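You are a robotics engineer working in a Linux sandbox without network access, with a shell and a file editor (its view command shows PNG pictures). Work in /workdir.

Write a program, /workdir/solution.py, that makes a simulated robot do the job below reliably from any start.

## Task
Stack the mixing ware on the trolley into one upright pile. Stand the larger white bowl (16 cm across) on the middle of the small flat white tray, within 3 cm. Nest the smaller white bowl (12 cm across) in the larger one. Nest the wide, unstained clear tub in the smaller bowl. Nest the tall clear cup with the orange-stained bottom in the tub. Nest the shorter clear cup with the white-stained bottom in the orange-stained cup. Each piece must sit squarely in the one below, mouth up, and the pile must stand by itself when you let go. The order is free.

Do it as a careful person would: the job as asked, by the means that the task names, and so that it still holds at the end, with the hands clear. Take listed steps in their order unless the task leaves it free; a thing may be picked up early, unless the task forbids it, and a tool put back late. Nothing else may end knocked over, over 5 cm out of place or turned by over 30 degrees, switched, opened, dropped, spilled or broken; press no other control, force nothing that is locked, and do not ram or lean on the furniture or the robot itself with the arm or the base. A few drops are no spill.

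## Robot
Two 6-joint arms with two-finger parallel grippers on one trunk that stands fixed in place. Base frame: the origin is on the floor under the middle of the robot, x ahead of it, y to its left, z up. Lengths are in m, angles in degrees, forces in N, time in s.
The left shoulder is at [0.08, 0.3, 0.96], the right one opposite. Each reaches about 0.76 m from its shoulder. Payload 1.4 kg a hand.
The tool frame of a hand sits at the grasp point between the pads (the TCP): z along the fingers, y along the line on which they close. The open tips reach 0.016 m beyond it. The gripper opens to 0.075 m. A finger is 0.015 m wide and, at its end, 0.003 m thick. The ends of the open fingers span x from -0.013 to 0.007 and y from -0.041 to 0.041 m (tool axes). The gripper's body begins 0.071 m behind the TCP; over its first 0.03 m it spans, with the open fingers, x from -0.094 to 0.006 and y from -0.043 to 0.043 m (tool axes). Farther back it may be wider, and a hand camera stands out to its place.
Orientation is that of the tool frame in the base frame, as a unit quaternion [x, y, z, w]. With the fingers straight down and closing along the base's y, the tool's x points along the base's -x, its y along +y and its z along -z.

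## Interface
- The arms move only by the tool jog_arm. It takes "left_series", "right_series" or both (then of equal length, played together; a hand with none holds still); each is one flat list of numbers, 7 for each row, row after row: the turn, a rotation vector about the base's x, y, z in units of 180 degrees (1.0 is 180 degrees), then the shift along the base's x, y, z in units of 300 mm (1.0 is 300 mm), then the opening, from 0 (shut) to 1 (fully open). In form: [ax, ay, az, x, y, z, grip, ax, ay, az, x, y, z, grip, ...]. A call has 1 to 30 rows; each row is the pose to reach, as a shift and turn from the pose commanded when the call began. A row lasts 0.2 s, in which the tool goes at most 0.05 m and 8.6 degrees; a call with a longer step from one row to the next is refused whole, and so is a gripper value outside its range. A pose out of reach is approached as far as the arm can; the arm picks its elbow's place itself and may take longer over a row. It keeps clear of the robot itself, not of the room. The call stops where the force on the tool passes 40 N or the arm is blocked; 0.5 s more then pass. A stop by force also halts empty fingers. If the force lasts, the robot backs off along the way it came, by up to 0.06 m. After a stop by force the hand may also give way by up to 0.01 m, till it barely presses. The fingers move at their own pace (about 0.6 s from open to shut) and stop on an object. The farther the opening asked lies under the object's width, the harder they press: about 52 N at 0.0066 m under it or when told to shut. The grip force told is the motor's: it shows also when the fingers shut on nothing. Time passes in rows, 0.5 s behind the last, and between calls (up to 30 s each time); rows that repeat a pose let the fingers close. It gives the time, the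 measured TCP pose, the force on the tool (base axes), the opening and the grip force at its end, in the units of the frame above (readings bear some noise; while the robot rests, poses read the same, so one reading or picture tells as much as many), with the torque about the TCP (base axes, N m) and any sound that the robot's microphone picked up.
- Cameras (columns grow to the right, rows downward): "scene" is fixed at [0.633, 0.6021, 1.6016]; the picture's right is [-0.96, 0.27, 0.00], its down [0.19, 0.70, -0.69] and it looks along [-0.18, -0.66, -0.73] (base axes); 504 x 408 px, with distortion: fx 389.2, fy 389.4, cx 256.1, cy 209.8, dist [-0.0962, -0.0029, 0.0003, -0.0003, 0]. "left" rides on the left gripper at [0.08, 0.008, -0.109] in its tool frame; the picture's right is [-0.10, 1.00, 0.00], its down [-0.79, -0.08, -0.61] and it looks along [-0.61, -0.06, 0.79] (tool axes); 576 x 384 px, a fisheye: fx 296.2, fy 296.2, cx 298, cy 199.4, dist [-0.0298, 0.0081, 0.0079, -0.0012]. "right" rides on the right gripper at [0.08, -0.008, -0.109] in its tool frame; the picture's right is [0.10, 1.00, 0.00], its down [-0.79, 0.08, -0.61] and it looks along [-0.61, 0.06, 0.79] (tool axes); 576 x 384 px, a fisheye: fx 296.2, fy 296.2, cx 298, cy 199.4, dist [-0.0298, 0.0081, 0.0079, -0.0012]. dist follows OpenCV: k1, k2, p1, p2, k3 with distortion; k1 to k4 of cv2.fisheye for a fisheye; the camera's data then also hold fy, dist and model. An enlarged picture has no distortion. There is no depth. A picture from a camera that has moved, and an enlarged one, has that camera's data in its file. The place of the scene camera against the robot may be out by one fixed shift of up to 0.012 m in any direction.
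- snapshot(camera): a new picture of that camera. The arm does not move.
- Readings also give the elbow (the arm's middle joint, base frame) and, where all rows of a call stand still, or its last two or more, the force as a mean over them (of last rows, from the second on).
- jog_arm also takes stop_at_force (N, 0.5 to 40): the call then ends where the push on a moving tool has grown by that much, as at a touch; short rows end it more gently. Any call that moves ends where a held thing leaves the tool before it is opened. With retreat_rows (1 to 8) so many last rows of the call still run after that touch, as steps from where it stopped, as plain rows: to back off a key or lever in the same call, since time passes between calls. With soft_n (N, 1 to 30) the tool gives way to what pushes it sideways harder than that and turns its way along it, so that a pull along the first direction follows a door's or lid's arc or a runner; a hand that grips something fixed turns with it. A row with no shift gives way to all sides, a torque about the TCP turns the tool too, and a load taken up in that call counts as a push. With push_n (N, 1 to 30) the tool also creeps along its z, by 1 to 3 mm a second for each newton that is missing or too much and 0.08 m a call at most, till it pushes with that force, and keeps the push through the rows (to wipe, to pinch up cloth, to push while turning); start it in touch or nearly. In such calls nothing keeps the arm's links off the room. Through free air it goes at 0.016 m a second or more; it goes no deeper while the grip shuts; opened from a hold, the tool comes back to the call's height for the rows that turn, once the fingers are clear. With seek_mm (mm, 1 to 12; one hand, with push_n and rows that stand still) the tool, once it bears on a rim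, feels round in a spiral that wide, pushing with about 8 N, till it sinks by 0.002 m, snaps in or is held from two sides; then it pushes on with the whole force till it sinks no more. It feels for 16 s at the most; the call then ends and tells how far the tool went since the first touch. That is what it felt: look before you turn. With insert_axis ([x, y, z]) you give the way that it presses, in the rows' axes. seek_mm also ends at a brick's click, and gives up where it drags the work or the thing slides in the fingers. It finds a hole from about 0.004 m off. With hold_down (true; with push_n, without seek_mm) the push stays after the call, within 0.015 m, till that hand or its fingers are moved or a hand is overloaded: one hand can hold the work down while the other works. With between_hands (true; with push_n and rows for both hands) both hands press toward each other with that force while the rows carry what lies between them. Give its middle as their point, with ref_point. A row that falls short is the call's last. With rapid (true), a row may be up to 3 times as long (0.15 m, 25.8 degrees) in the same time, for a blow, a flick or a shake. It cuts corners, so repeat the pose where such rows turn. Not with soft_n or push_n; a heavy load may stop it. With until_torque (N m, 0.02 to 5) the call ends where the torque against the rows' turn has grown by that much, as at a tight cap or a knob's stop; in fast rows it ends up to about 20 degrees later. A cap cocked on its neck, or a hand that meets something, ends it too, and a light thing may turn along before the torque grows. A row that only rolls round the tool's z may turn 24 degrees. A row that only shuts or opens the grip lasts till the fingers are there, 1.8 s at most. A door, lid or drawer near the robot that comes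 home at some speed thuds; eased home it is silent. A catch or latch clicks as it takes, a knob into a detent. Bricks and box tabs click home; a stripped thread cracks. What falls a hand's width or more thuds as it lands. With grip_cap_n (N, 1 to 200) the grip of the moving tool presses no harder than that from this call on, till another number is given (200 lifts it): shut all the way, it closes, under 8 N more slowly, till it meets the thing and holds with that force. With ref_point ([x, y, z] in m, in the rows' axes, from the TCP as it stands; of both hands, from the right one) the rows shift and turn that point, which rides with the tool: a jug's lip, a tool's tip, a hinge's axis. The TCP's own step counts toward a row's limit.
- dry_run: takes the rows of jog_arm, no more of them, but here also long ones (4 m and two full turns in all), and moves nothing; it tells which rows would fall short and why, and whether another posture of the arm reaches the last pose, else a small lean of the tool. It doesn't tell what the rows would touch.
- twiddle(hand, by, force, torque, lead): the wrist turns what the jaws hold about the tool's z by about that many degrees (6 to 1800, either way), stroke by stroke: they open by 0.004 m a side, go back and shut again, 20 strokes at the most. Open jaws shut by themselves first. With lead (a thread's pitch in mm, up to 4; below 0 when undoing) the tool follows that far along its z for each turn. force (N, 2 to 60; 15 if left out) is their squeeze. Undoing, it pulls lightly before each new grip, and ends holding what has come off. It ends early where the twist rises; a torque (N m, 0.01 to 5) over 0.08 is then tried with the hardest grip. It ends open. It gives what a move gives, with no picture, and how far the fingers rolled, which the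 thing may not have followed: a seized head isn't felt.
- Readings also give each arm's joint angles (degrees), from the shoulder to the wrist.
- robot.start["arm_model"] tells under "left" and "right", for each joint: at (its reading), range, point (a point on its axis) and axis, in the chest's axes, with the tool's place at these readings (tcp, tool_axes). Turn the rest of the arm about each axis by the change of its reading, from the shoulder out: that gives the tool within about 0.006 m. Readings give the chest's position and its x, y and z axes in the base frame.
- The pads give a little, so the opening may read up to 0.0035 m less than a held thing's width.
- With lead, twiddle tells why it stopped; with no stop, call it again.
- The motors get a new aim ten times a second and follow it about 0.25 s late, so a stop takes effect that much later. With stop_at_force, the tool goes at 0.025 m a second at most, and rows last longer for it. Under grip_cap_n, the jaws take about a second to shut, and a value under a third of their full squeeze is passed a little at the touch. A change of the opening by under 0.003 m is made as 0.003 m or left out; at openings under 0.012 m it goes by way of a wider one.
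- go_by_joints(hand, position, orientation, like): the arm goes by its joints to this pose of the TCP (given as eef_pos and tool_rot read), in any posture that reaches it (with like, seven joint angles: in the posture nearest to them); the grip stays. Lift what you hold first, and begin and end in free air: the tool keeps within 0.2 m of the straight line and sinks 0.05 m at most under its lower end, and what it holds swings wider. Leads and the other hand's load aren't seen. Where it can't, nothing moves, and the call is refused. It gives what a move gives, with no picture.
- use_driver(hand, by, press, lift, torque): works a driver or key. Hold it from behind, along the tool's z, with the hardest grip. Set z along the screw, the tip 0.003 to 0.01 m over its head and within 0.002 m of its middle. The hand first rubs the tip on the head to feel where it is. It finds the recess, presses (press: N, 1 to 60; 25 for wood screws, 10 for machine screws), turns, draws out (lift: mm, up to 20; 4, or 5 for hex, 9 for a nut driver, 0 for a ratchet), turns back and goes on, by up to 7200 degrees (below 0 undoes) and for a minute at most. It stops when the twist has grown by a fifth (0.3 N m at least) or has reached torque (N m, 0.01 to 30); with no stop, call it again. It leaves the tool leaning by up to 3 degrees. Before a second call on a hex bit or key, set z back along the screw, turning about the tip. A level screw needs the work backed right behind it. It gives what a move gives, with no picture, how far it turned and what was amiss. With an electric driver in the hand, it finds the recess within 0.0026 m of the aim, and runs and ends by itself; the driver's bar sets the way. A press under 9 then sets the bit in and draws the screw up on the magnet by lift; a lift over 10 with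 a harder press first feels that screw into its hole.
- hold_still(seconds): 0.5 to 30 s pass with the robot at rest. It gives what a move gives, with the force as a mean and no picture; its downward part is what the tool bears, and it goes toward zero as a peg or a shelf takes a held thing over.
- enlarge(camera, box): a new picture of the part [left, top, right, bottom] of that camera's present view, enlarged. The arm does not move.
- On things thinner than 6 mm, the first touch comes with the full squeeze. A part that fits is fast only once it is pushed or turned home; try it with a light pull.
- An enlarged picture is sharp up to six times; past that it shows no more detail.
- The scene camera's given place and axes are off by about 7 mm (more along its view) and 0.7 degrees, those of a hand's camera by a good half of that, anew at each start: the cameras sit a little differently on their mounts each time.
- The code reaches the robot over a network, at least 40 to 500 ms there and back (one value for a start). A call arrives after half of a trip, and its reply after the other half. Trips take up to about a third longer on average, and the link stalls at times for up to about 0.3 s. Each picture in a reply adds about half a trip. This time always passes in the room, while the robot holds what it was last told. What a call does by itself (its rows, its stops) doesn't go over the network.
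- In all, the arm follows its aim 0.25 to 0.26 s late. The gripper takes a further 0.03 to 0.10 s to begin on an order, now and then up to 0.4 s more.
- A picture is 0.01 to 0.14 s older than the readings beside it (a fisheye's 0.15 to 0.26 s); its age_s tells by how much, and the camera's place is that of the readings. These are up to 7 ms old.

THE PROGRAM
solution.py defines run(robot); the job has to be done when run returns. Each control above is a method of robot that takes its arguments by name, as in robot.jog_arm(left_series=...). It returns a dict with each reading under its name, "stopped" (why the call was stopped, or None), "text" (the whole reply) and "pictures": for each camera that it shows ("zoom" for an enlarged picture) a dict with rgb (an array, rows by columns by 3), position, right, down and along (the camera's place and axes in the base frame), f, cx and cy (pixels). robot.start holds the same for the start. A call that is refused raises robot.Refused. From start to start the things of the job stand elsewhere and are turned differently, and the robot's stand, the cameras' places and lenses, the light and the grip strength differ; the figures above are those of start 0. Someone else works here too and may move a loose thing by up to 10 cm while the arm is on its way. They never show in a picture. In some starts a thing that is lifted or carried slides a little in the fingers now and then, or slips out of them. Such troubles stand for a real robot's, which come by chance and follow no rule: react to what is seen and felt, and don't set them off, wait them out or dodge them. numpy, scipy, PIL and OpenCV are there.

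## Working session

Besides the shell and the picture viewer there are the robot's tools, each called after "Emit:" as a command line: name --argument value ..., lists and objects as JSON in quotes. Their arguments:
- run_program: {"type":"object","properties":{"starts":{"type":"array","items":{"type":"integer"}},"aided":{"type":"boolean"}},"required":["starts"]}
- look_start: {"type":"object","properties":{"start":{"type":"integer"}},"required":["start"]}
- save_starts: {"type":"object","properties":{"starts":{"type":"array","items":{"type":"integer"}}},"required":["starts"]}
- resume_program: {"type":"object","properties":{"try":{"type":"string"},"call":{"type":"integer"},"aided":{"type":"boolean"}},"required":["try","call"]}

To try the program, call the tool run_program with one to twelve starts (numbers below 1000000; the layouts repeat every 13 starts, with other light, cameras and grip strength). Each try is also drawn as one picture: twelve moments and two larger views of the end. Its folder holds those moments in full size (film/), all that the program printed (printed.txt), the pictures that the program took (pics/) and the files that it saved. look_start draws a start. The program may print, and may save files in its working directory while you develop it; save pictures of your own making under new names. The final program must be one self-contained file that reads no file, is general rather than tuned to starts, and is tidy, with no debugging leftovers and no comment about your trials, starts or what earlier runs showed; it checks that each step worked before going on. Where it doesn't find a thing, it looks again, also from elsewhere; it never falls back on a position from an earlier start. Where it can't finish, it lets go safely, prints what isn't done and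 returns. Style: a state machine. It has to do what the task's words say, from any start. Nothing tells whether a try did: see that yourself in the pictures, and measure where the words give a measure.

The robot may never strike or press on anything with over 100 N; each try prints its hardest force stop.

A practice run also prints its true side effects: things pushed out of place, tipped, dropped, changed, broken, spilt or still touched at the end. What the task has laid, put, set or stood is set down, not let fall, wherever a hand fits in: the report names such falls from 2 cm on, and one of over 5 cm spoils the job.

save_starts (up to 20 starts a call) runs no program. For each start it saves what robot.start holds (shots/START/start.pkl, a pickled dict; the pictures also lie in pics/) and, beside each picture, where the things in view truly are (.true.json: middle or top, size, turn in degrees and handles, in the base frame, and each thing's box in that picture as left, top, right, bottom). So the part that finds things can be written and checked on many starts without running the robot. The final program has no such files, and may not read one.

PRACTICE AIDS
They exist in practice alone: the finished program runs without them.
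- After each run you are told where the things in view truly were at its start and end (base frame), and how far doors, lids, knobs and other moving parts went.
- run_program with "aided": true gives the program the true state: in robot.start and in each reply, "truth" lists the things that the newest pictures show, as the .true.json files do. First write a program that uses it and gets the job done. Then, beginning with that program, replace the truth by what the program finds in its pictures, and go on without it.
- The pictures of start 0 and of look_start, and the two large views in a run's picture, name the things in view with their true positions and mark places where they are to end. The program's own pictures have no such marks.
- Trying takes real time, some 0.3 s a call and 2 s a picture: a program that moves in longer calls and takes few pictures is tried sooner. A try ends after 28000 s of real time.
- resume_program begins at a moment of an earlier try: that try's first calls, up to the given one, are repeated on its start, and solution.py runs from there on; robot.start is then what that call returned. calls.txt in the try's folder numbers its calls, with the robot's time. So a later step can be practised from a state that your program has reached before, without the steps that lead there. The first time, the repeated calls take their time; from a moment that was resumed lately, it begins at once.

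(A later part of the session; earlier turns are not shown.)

View /workdir/v/ends37.png

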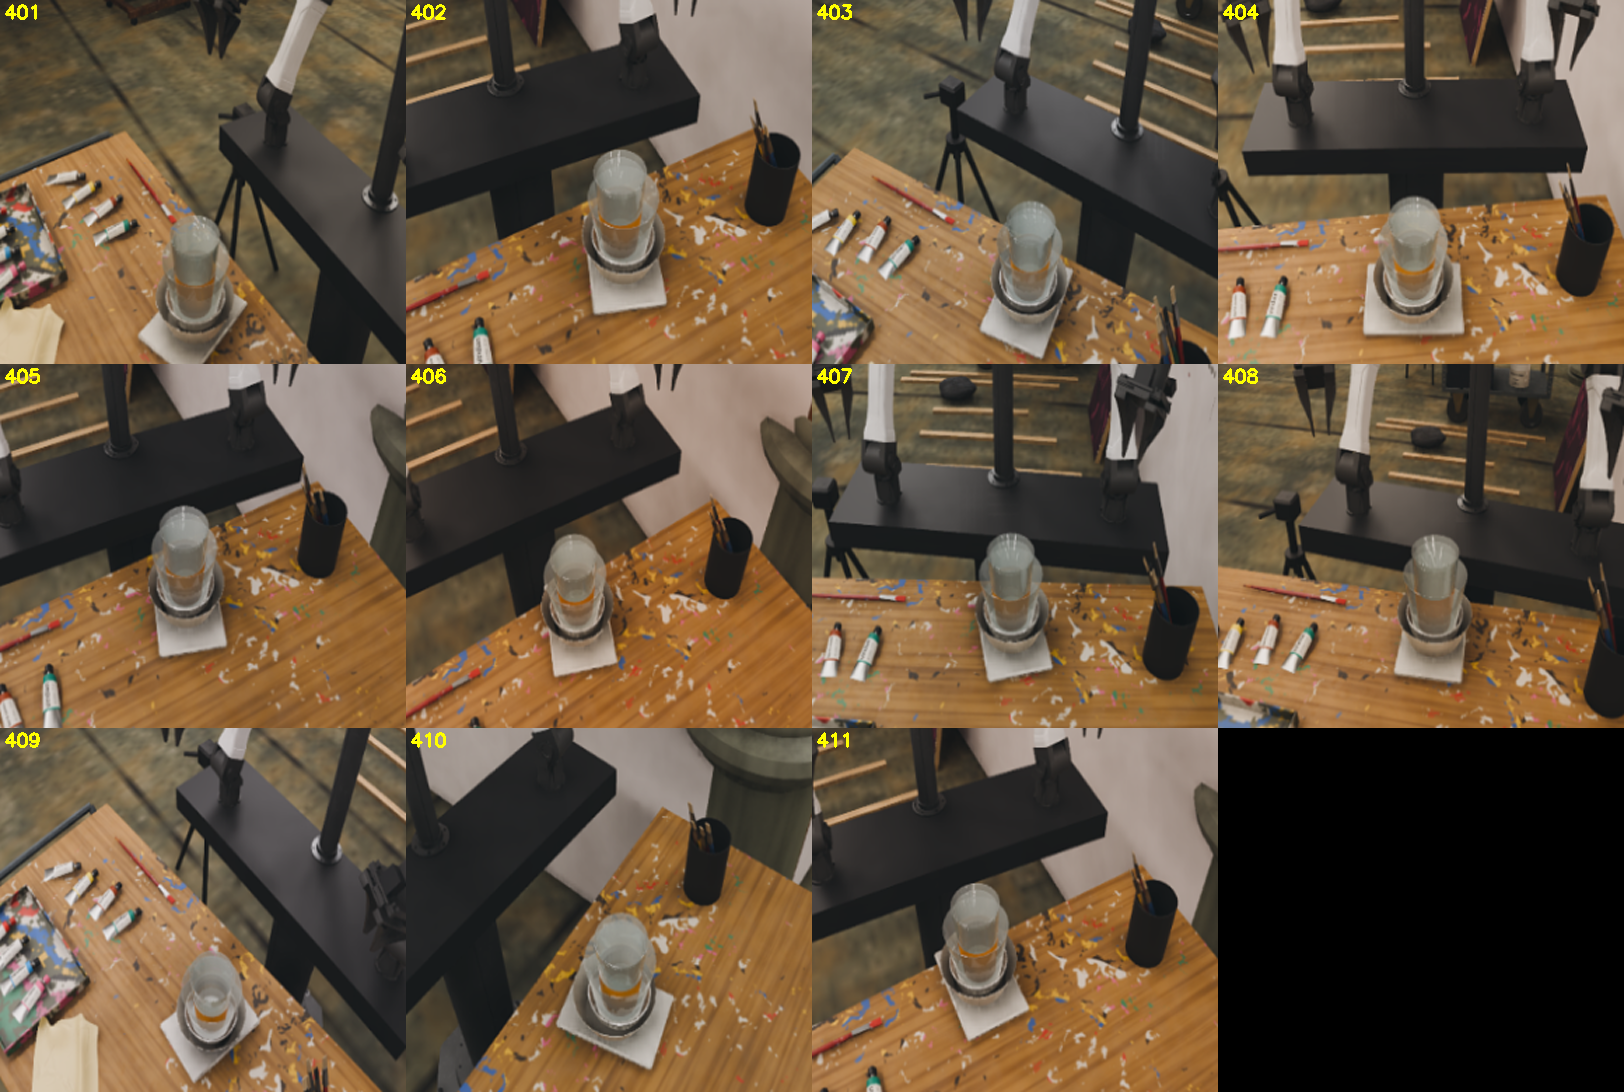

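View /workdir/runs/037_start410/film.png

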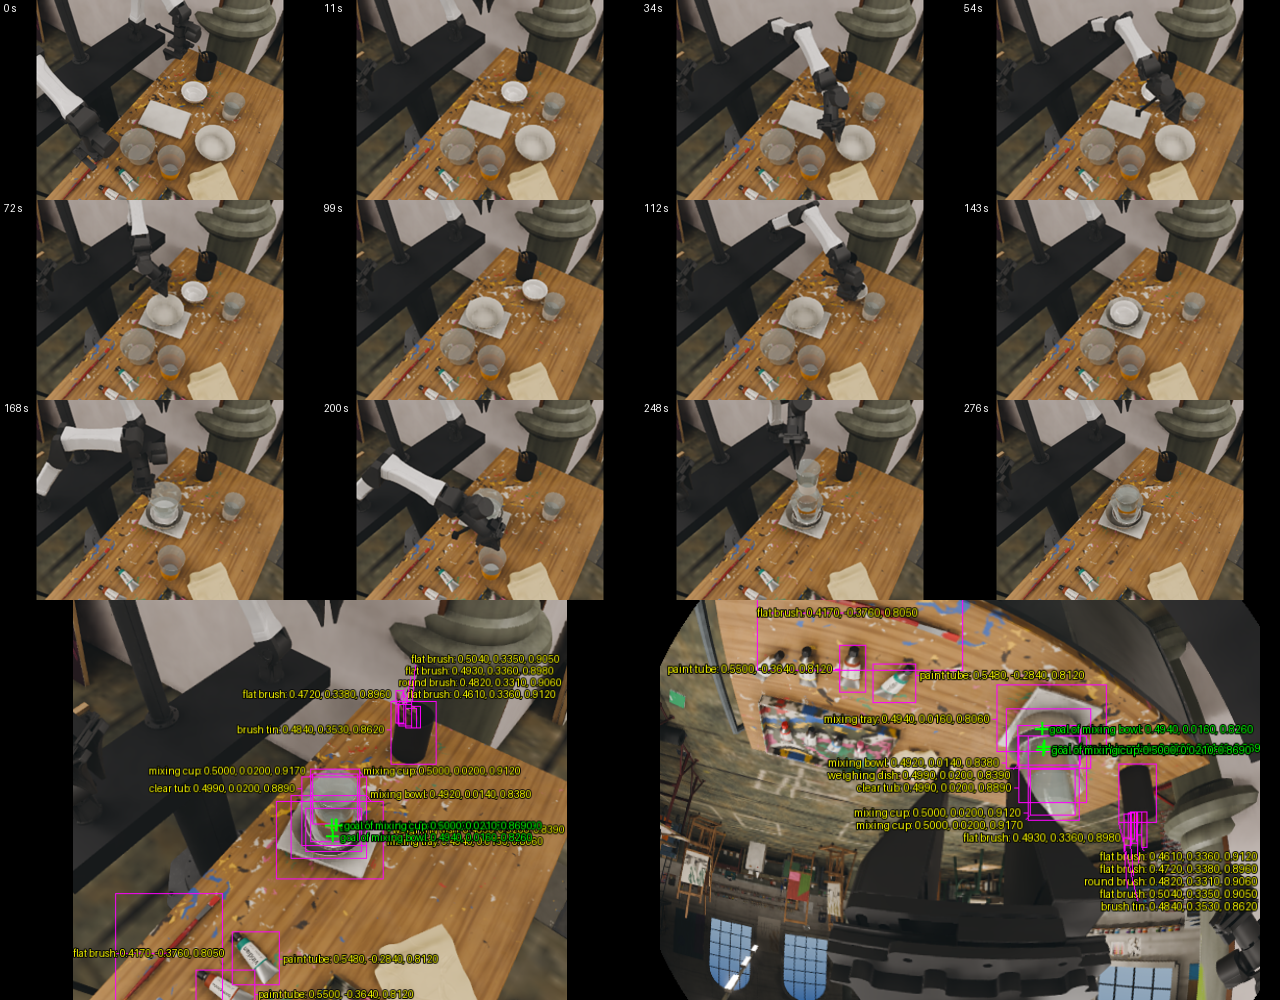

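View /workdir/runs/037_start404/film.png

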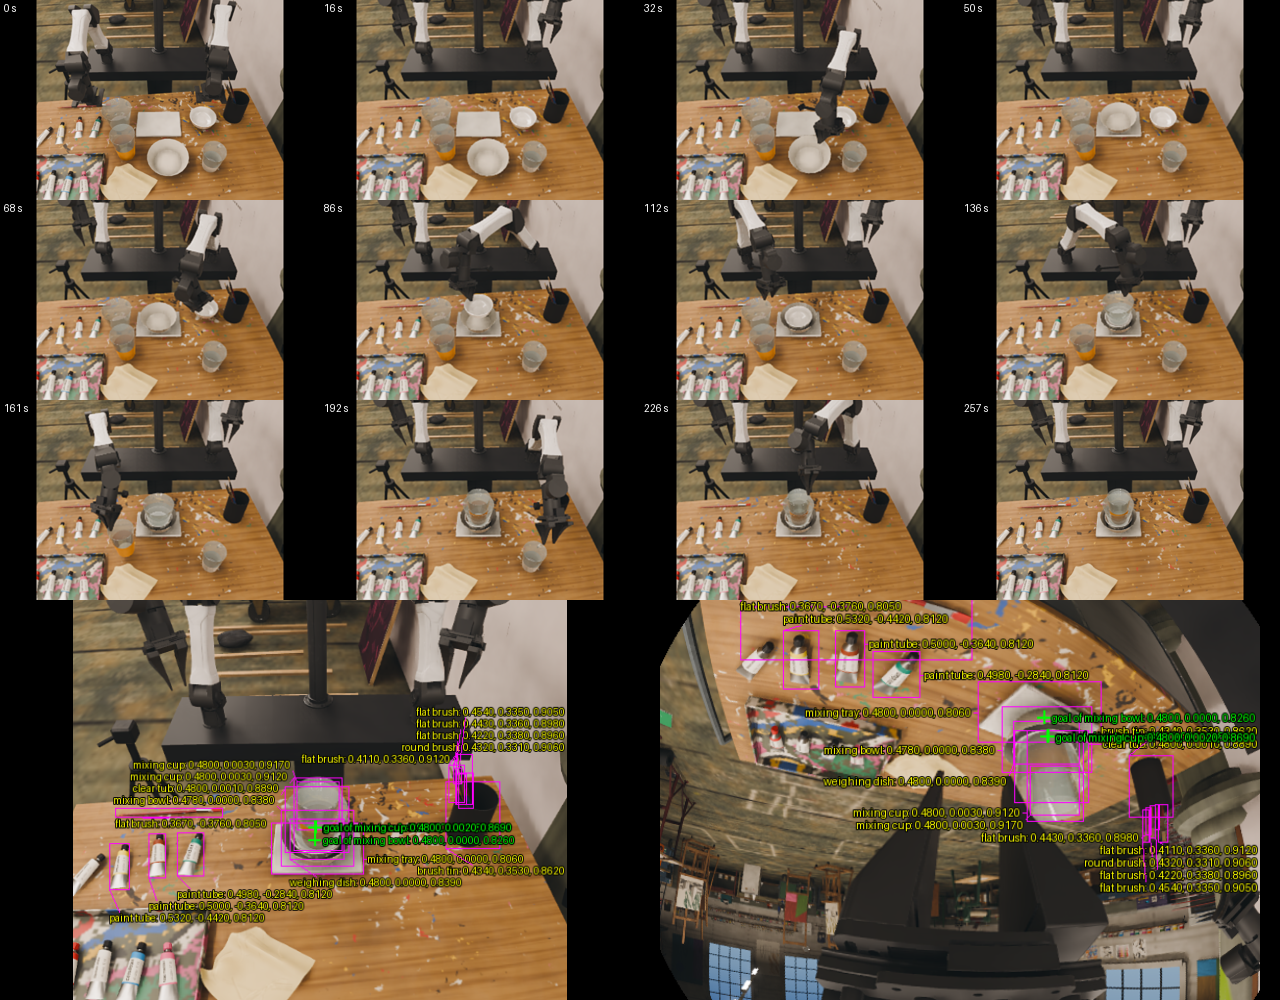

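```bash
cd /workdir && sed -n '18,33p;108,128p' runs/037_start410/calls.txt | tr '\n' ';'; cat > probe2.py <<'EOF'
def run(robot):
    s = robot.start
    print({k: s[k] for k in s if k.startswith("left") and ("pos" in k or "force" in k or "width" in k)}, s.get("stopped"), [k for k in s if "reach" in k])
    r = robot.snapshot(camera="scene")
    for o in r.get("truth") or []:
        if o["name"] in ("mixing bowl", "weighing dish"):
            print(o["name"], o["centre"], "tilt", o["tilt"], "yaw", o["yaw"])
EOF
cp probe2.py solution.py
```

```text
18 18.5 s enlarge;19 23.4 s jog_arm;20 23.6 s snapshot;21 25.3 s jog_arm;22 26.9 s jog_arm;23 27.1 s snapshot;24 28.6 s jog_arm;25 29.7 s jog_arm;26 30.9 s jog_arm;27 32.0 s jog_arm;28 33.1 s jog_arm;29 34.5 s jog_arm;30 36.4 s jog_arm;31 40.5 s jog_arm;32 40.7 s snapshot;33 41.4 s enlarge;108 124.5 s snapshot;109 125.0 s enlarge;110 125.3 s enlarge;111 126.7 s jog_arm;112 127.8 s jog_arm;113 128.9 s jog_arm;114 130.1 s jog_arm;115 130.3 s snapshot;116 130.7 s enlarge;117 131.1 s enlarge;118 133.0 s jog_arm;119 133.2 s snapshot;120 133.6 s enlarge;121 134.0 s enlarge;122 135.5 s jog_arm;123 136.8 s jog_arm;124 138.8 s jog_arm;125 142.8 s jog_arm;126 143.0 s snapshot;127 143.7 s enlarge;128 144.1 s enlarge;
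```

Emit:
resume_program --try "037_start410" --call 28 --aided true

```text
start 410: the program ran to its end; ended at 34 s after 1 calls; force stops 0; side effects: none; picture: runs/038_start410/film.png
truly, at the start (base frame, m): mixing bowl middle [0.734, 0.033, 0.826], turned -85.0 degrees; mixing tray middle [0.494, 0.016, 0.806], turned -163.0 degrees; weighing dish middle [0.52, 0.2, 0.823], turned 90.0 degrees; clear tub middle [0.52, -0.18, 0.85], turned 90.0 degrees; mixing cup middle [0.66, -0.16, 0.87], turned 90.0 degrees; mixing cup middle [0.705, 0.218, 0.855], turned -113.0 degrees; flat brush middle [0.417, -0.376, 0.805], turned 94.0 degrees; flat brush middle [0.461, 0.336, 0.912], turned -96.0 degrees; paint tube middle [0.548, -0.284, 0.812], turned 173.0 degrees; flat brush middle [0.472, 0.338, 0.896], turned -95.0 degrees; paint tube middle [0.55, -0.364, 0.812], turned -171.0 degrees; round brush middle [0.482, 0.331, 0.906], turned -94.0 degrees; brush tin middle [0.484, 0.353, 0.862], turned 90.0 degrees; flat brush middle [0.493, 0.336, 0.898], turned -93.0 degrees; flat brush middle [0.504, 0.335, 0.905], turned -92.0 degrees; paint tube middle [0.582, -0.442, 0.812], turned -173.0 degrees
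truly, at the end (base frame, m): mixing bowl middle [0.734, 0.033, 0.826], turned -85.0 degrees; mixing tray middle [0.494, 0.016, 0.806], turned -163.0 degrees; weighing dish middle [0.52, 0.2, 0.823], turned 90.0 degrees; clear tub middle [0.52, -0.18, 0.85], turned 90.0 degrees; mixing cup middle [0.66, -0.16, 0.87], turned 90.0 degrees; mixing cup middle [0.705, 0.218, 0.855], turned -113.0 degrees; paint rag middle [0.818, -0.114, 0.804], its own corners [[0.826, -0.209, 0.832], [0.748, -0.128, 0.801], [0.793, -0.001, 0.801], [0.927, -0.091, 0.801]], 92% lying open; grey taboret middle [0.643, -0.093, 0.442], turned 95.0 degrees; paint tube middle [0.548, -0.284, 0.812], turned 173.0 degrees; paint tube middle [0.824, -0.275, 0.816], turned -168.0 degrees; flat brush middle [0.417, -0.376, 0.805], turned 94.0 degrees; flat brush middle [0.504, 0.335, 0.905], turned -92.0 degrees; flat brush middle [0.493, 0.336, 0.898], turned -93.0 degrees; round brush middle [0.482, 0.331, 0.906], turned -94.0 degrees; paint tube middle [0.825, -0.34, 0.816], turned 176.0 degrees; flat brush middle [0.472, 0.338, 0.896], turned -95.0 degrees
{'left_eef_pos': [0.6632, 0.0053, 0.8363], 'left_contact_force': [-4.9, 1.5, -2.1], 'left_grip_width': 0.036, 'left_gripper_force': 0.1} None []
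mixing bowl [0.734, 0.033, 0.826] tilt 0 yaw -85.0
weighing dish [0.52, 0.2, 0.823] tilt 0 yaw 90.0
```

Emit:
resume_program --try "037_start410" --call 123 --aided true

```text
start 410: the program ran to its end; ended at 137 s after 1 calls; force stops 0; side effects: none; picture: runs/039_start410/film.png
truly, at the start (base frame, m): mixing bowl middle [0.734, 0.033, 0.826], turned -85.0 degrees; mixing tray middle [0.494, 0.016, 0.806], turned -163.0 degrees; weighing dish middle [0.52, 0.2, 0.823], turned 90.0 degrees; clear tub middle [0.52, -0.18, 0.85], turned 90.0 degrees; mixing cup middle [0.66, -0.16, 0.87], turned 90.0 degrees; mixing cup middle [0.705, 0.218, 0.855], turned -113.0 degrees; flat brush middle [0.417, -0.376, 0.805], turned 94.0 degrees; flat brush middle [0.461, 0.336, 0.912], turned -96.0 degrees; paint tube middle [0.548, -0.284, 0.812], turned 173.0 degrees; flat brush middle [0.472, 0.338, 0.896], turned -95.0 degrees; paint tube middle [0.55, -0.364, 0.812], turned -171.0 degrees; round brush middle [0.482, 0.331, 0.906], turned -94.0 degrees; brush tin middle [0.484, 0.353, 0.862], turned 90.0 degrees; flat brush middle [0.493, 0.336, 0.898], turned -93.0 degrees; flat brush middle [0.504, 0.335, 0.905], turned -92.0 degrees; paint tube middle [0.582, -0.442, 0.812], turned -173.0 degrees
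truly, at the end (base frame, m): mixing bowl middle [0.492, 0.014, 0.838], turned -84.0 degrees; mixing tray middle [0.494, 0.016, 0.806], turned -163.0 degrees; weighing dish middle [0.492, 0.013, 0.839], turned 43.0 degrees; clear tub middle [0.52, -0.18, 0.85], turned 90.0 degrees; mixing cup middle [0.66, -0.16, 0.87], turned 90.0 degrees; mixing cup middle [0.705, 0.218, 0.855], turned -113.0 degrees; paint tube middle [0.548, -0.284, 0.812], turned 173.0 degrees; grey taboret middle [0.643, -0.093, 0.442], turned 95.0 degrees; flat brush middle [0.417, -0.376, 0.805], turned 94.0 degrees; round brush middle [0.482, 0.331, 0.906], turned -94.0 degrees; flat brush middle [0.461, 0.336, 0.912], turned -96.0 degrees; flat brush middle [0.472, 0.338, 0.896], turned -95.0 degrees; flat brush middle [0.493, 0.336, 0.898], turned -93.0 degrees; paint tube middle [0.55, -0.364, 0.812], turned -171.0 degrees; flat brush middle [0.504, 0.335, 0.905], turned -92.0 degrees; brush tin middle [0.484, 0.353, 0.862], turned 90.0 degrees
{'left_eef_pos': [0.4531, -0.0227, 0.8613], 'left_contact_force': [1.2, -1.6, 0.4], 'left_mean force': [0.68, -0.8, 1.1], 'left_grip_width': 0.0174, 'left_gripper_force': 0.1} None []
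mixing bowl [0.492, 0.014, 0.838] tilt 0 yaw -84.0
weighing dish [0.492, 0.013, 0.839] tilt 0 yaw 43.0
```

```bash
cd /workdir && cp solution_v4.py solution.py && md5sum solution.py
```

```text
8b355475918ee646976b3c34be1045b1  solution.py
```

```bash
cd /workdir && md5sum solution.py solution_v4.py && wc -l solution.py && python3 -m py_compile solution.py && echo compiled && grep -nE "open\(|pickle|truth|imwrite|imread|\.save\(|np\.load" solution.py; grep -n "^def run\|^import\|^from" solution.py
```

```text
8b355475918ee646976b3c34be1045b1  solution.py
8b355475918ee646976b3c34be1045b1  solution_v4.py
1482 solution.py
compiled
7:from contextlib import suppress
9:import cv2
10:import numpy as np
11:from scipy.spatial.transform import Rotation
1481:def run(robot):
```

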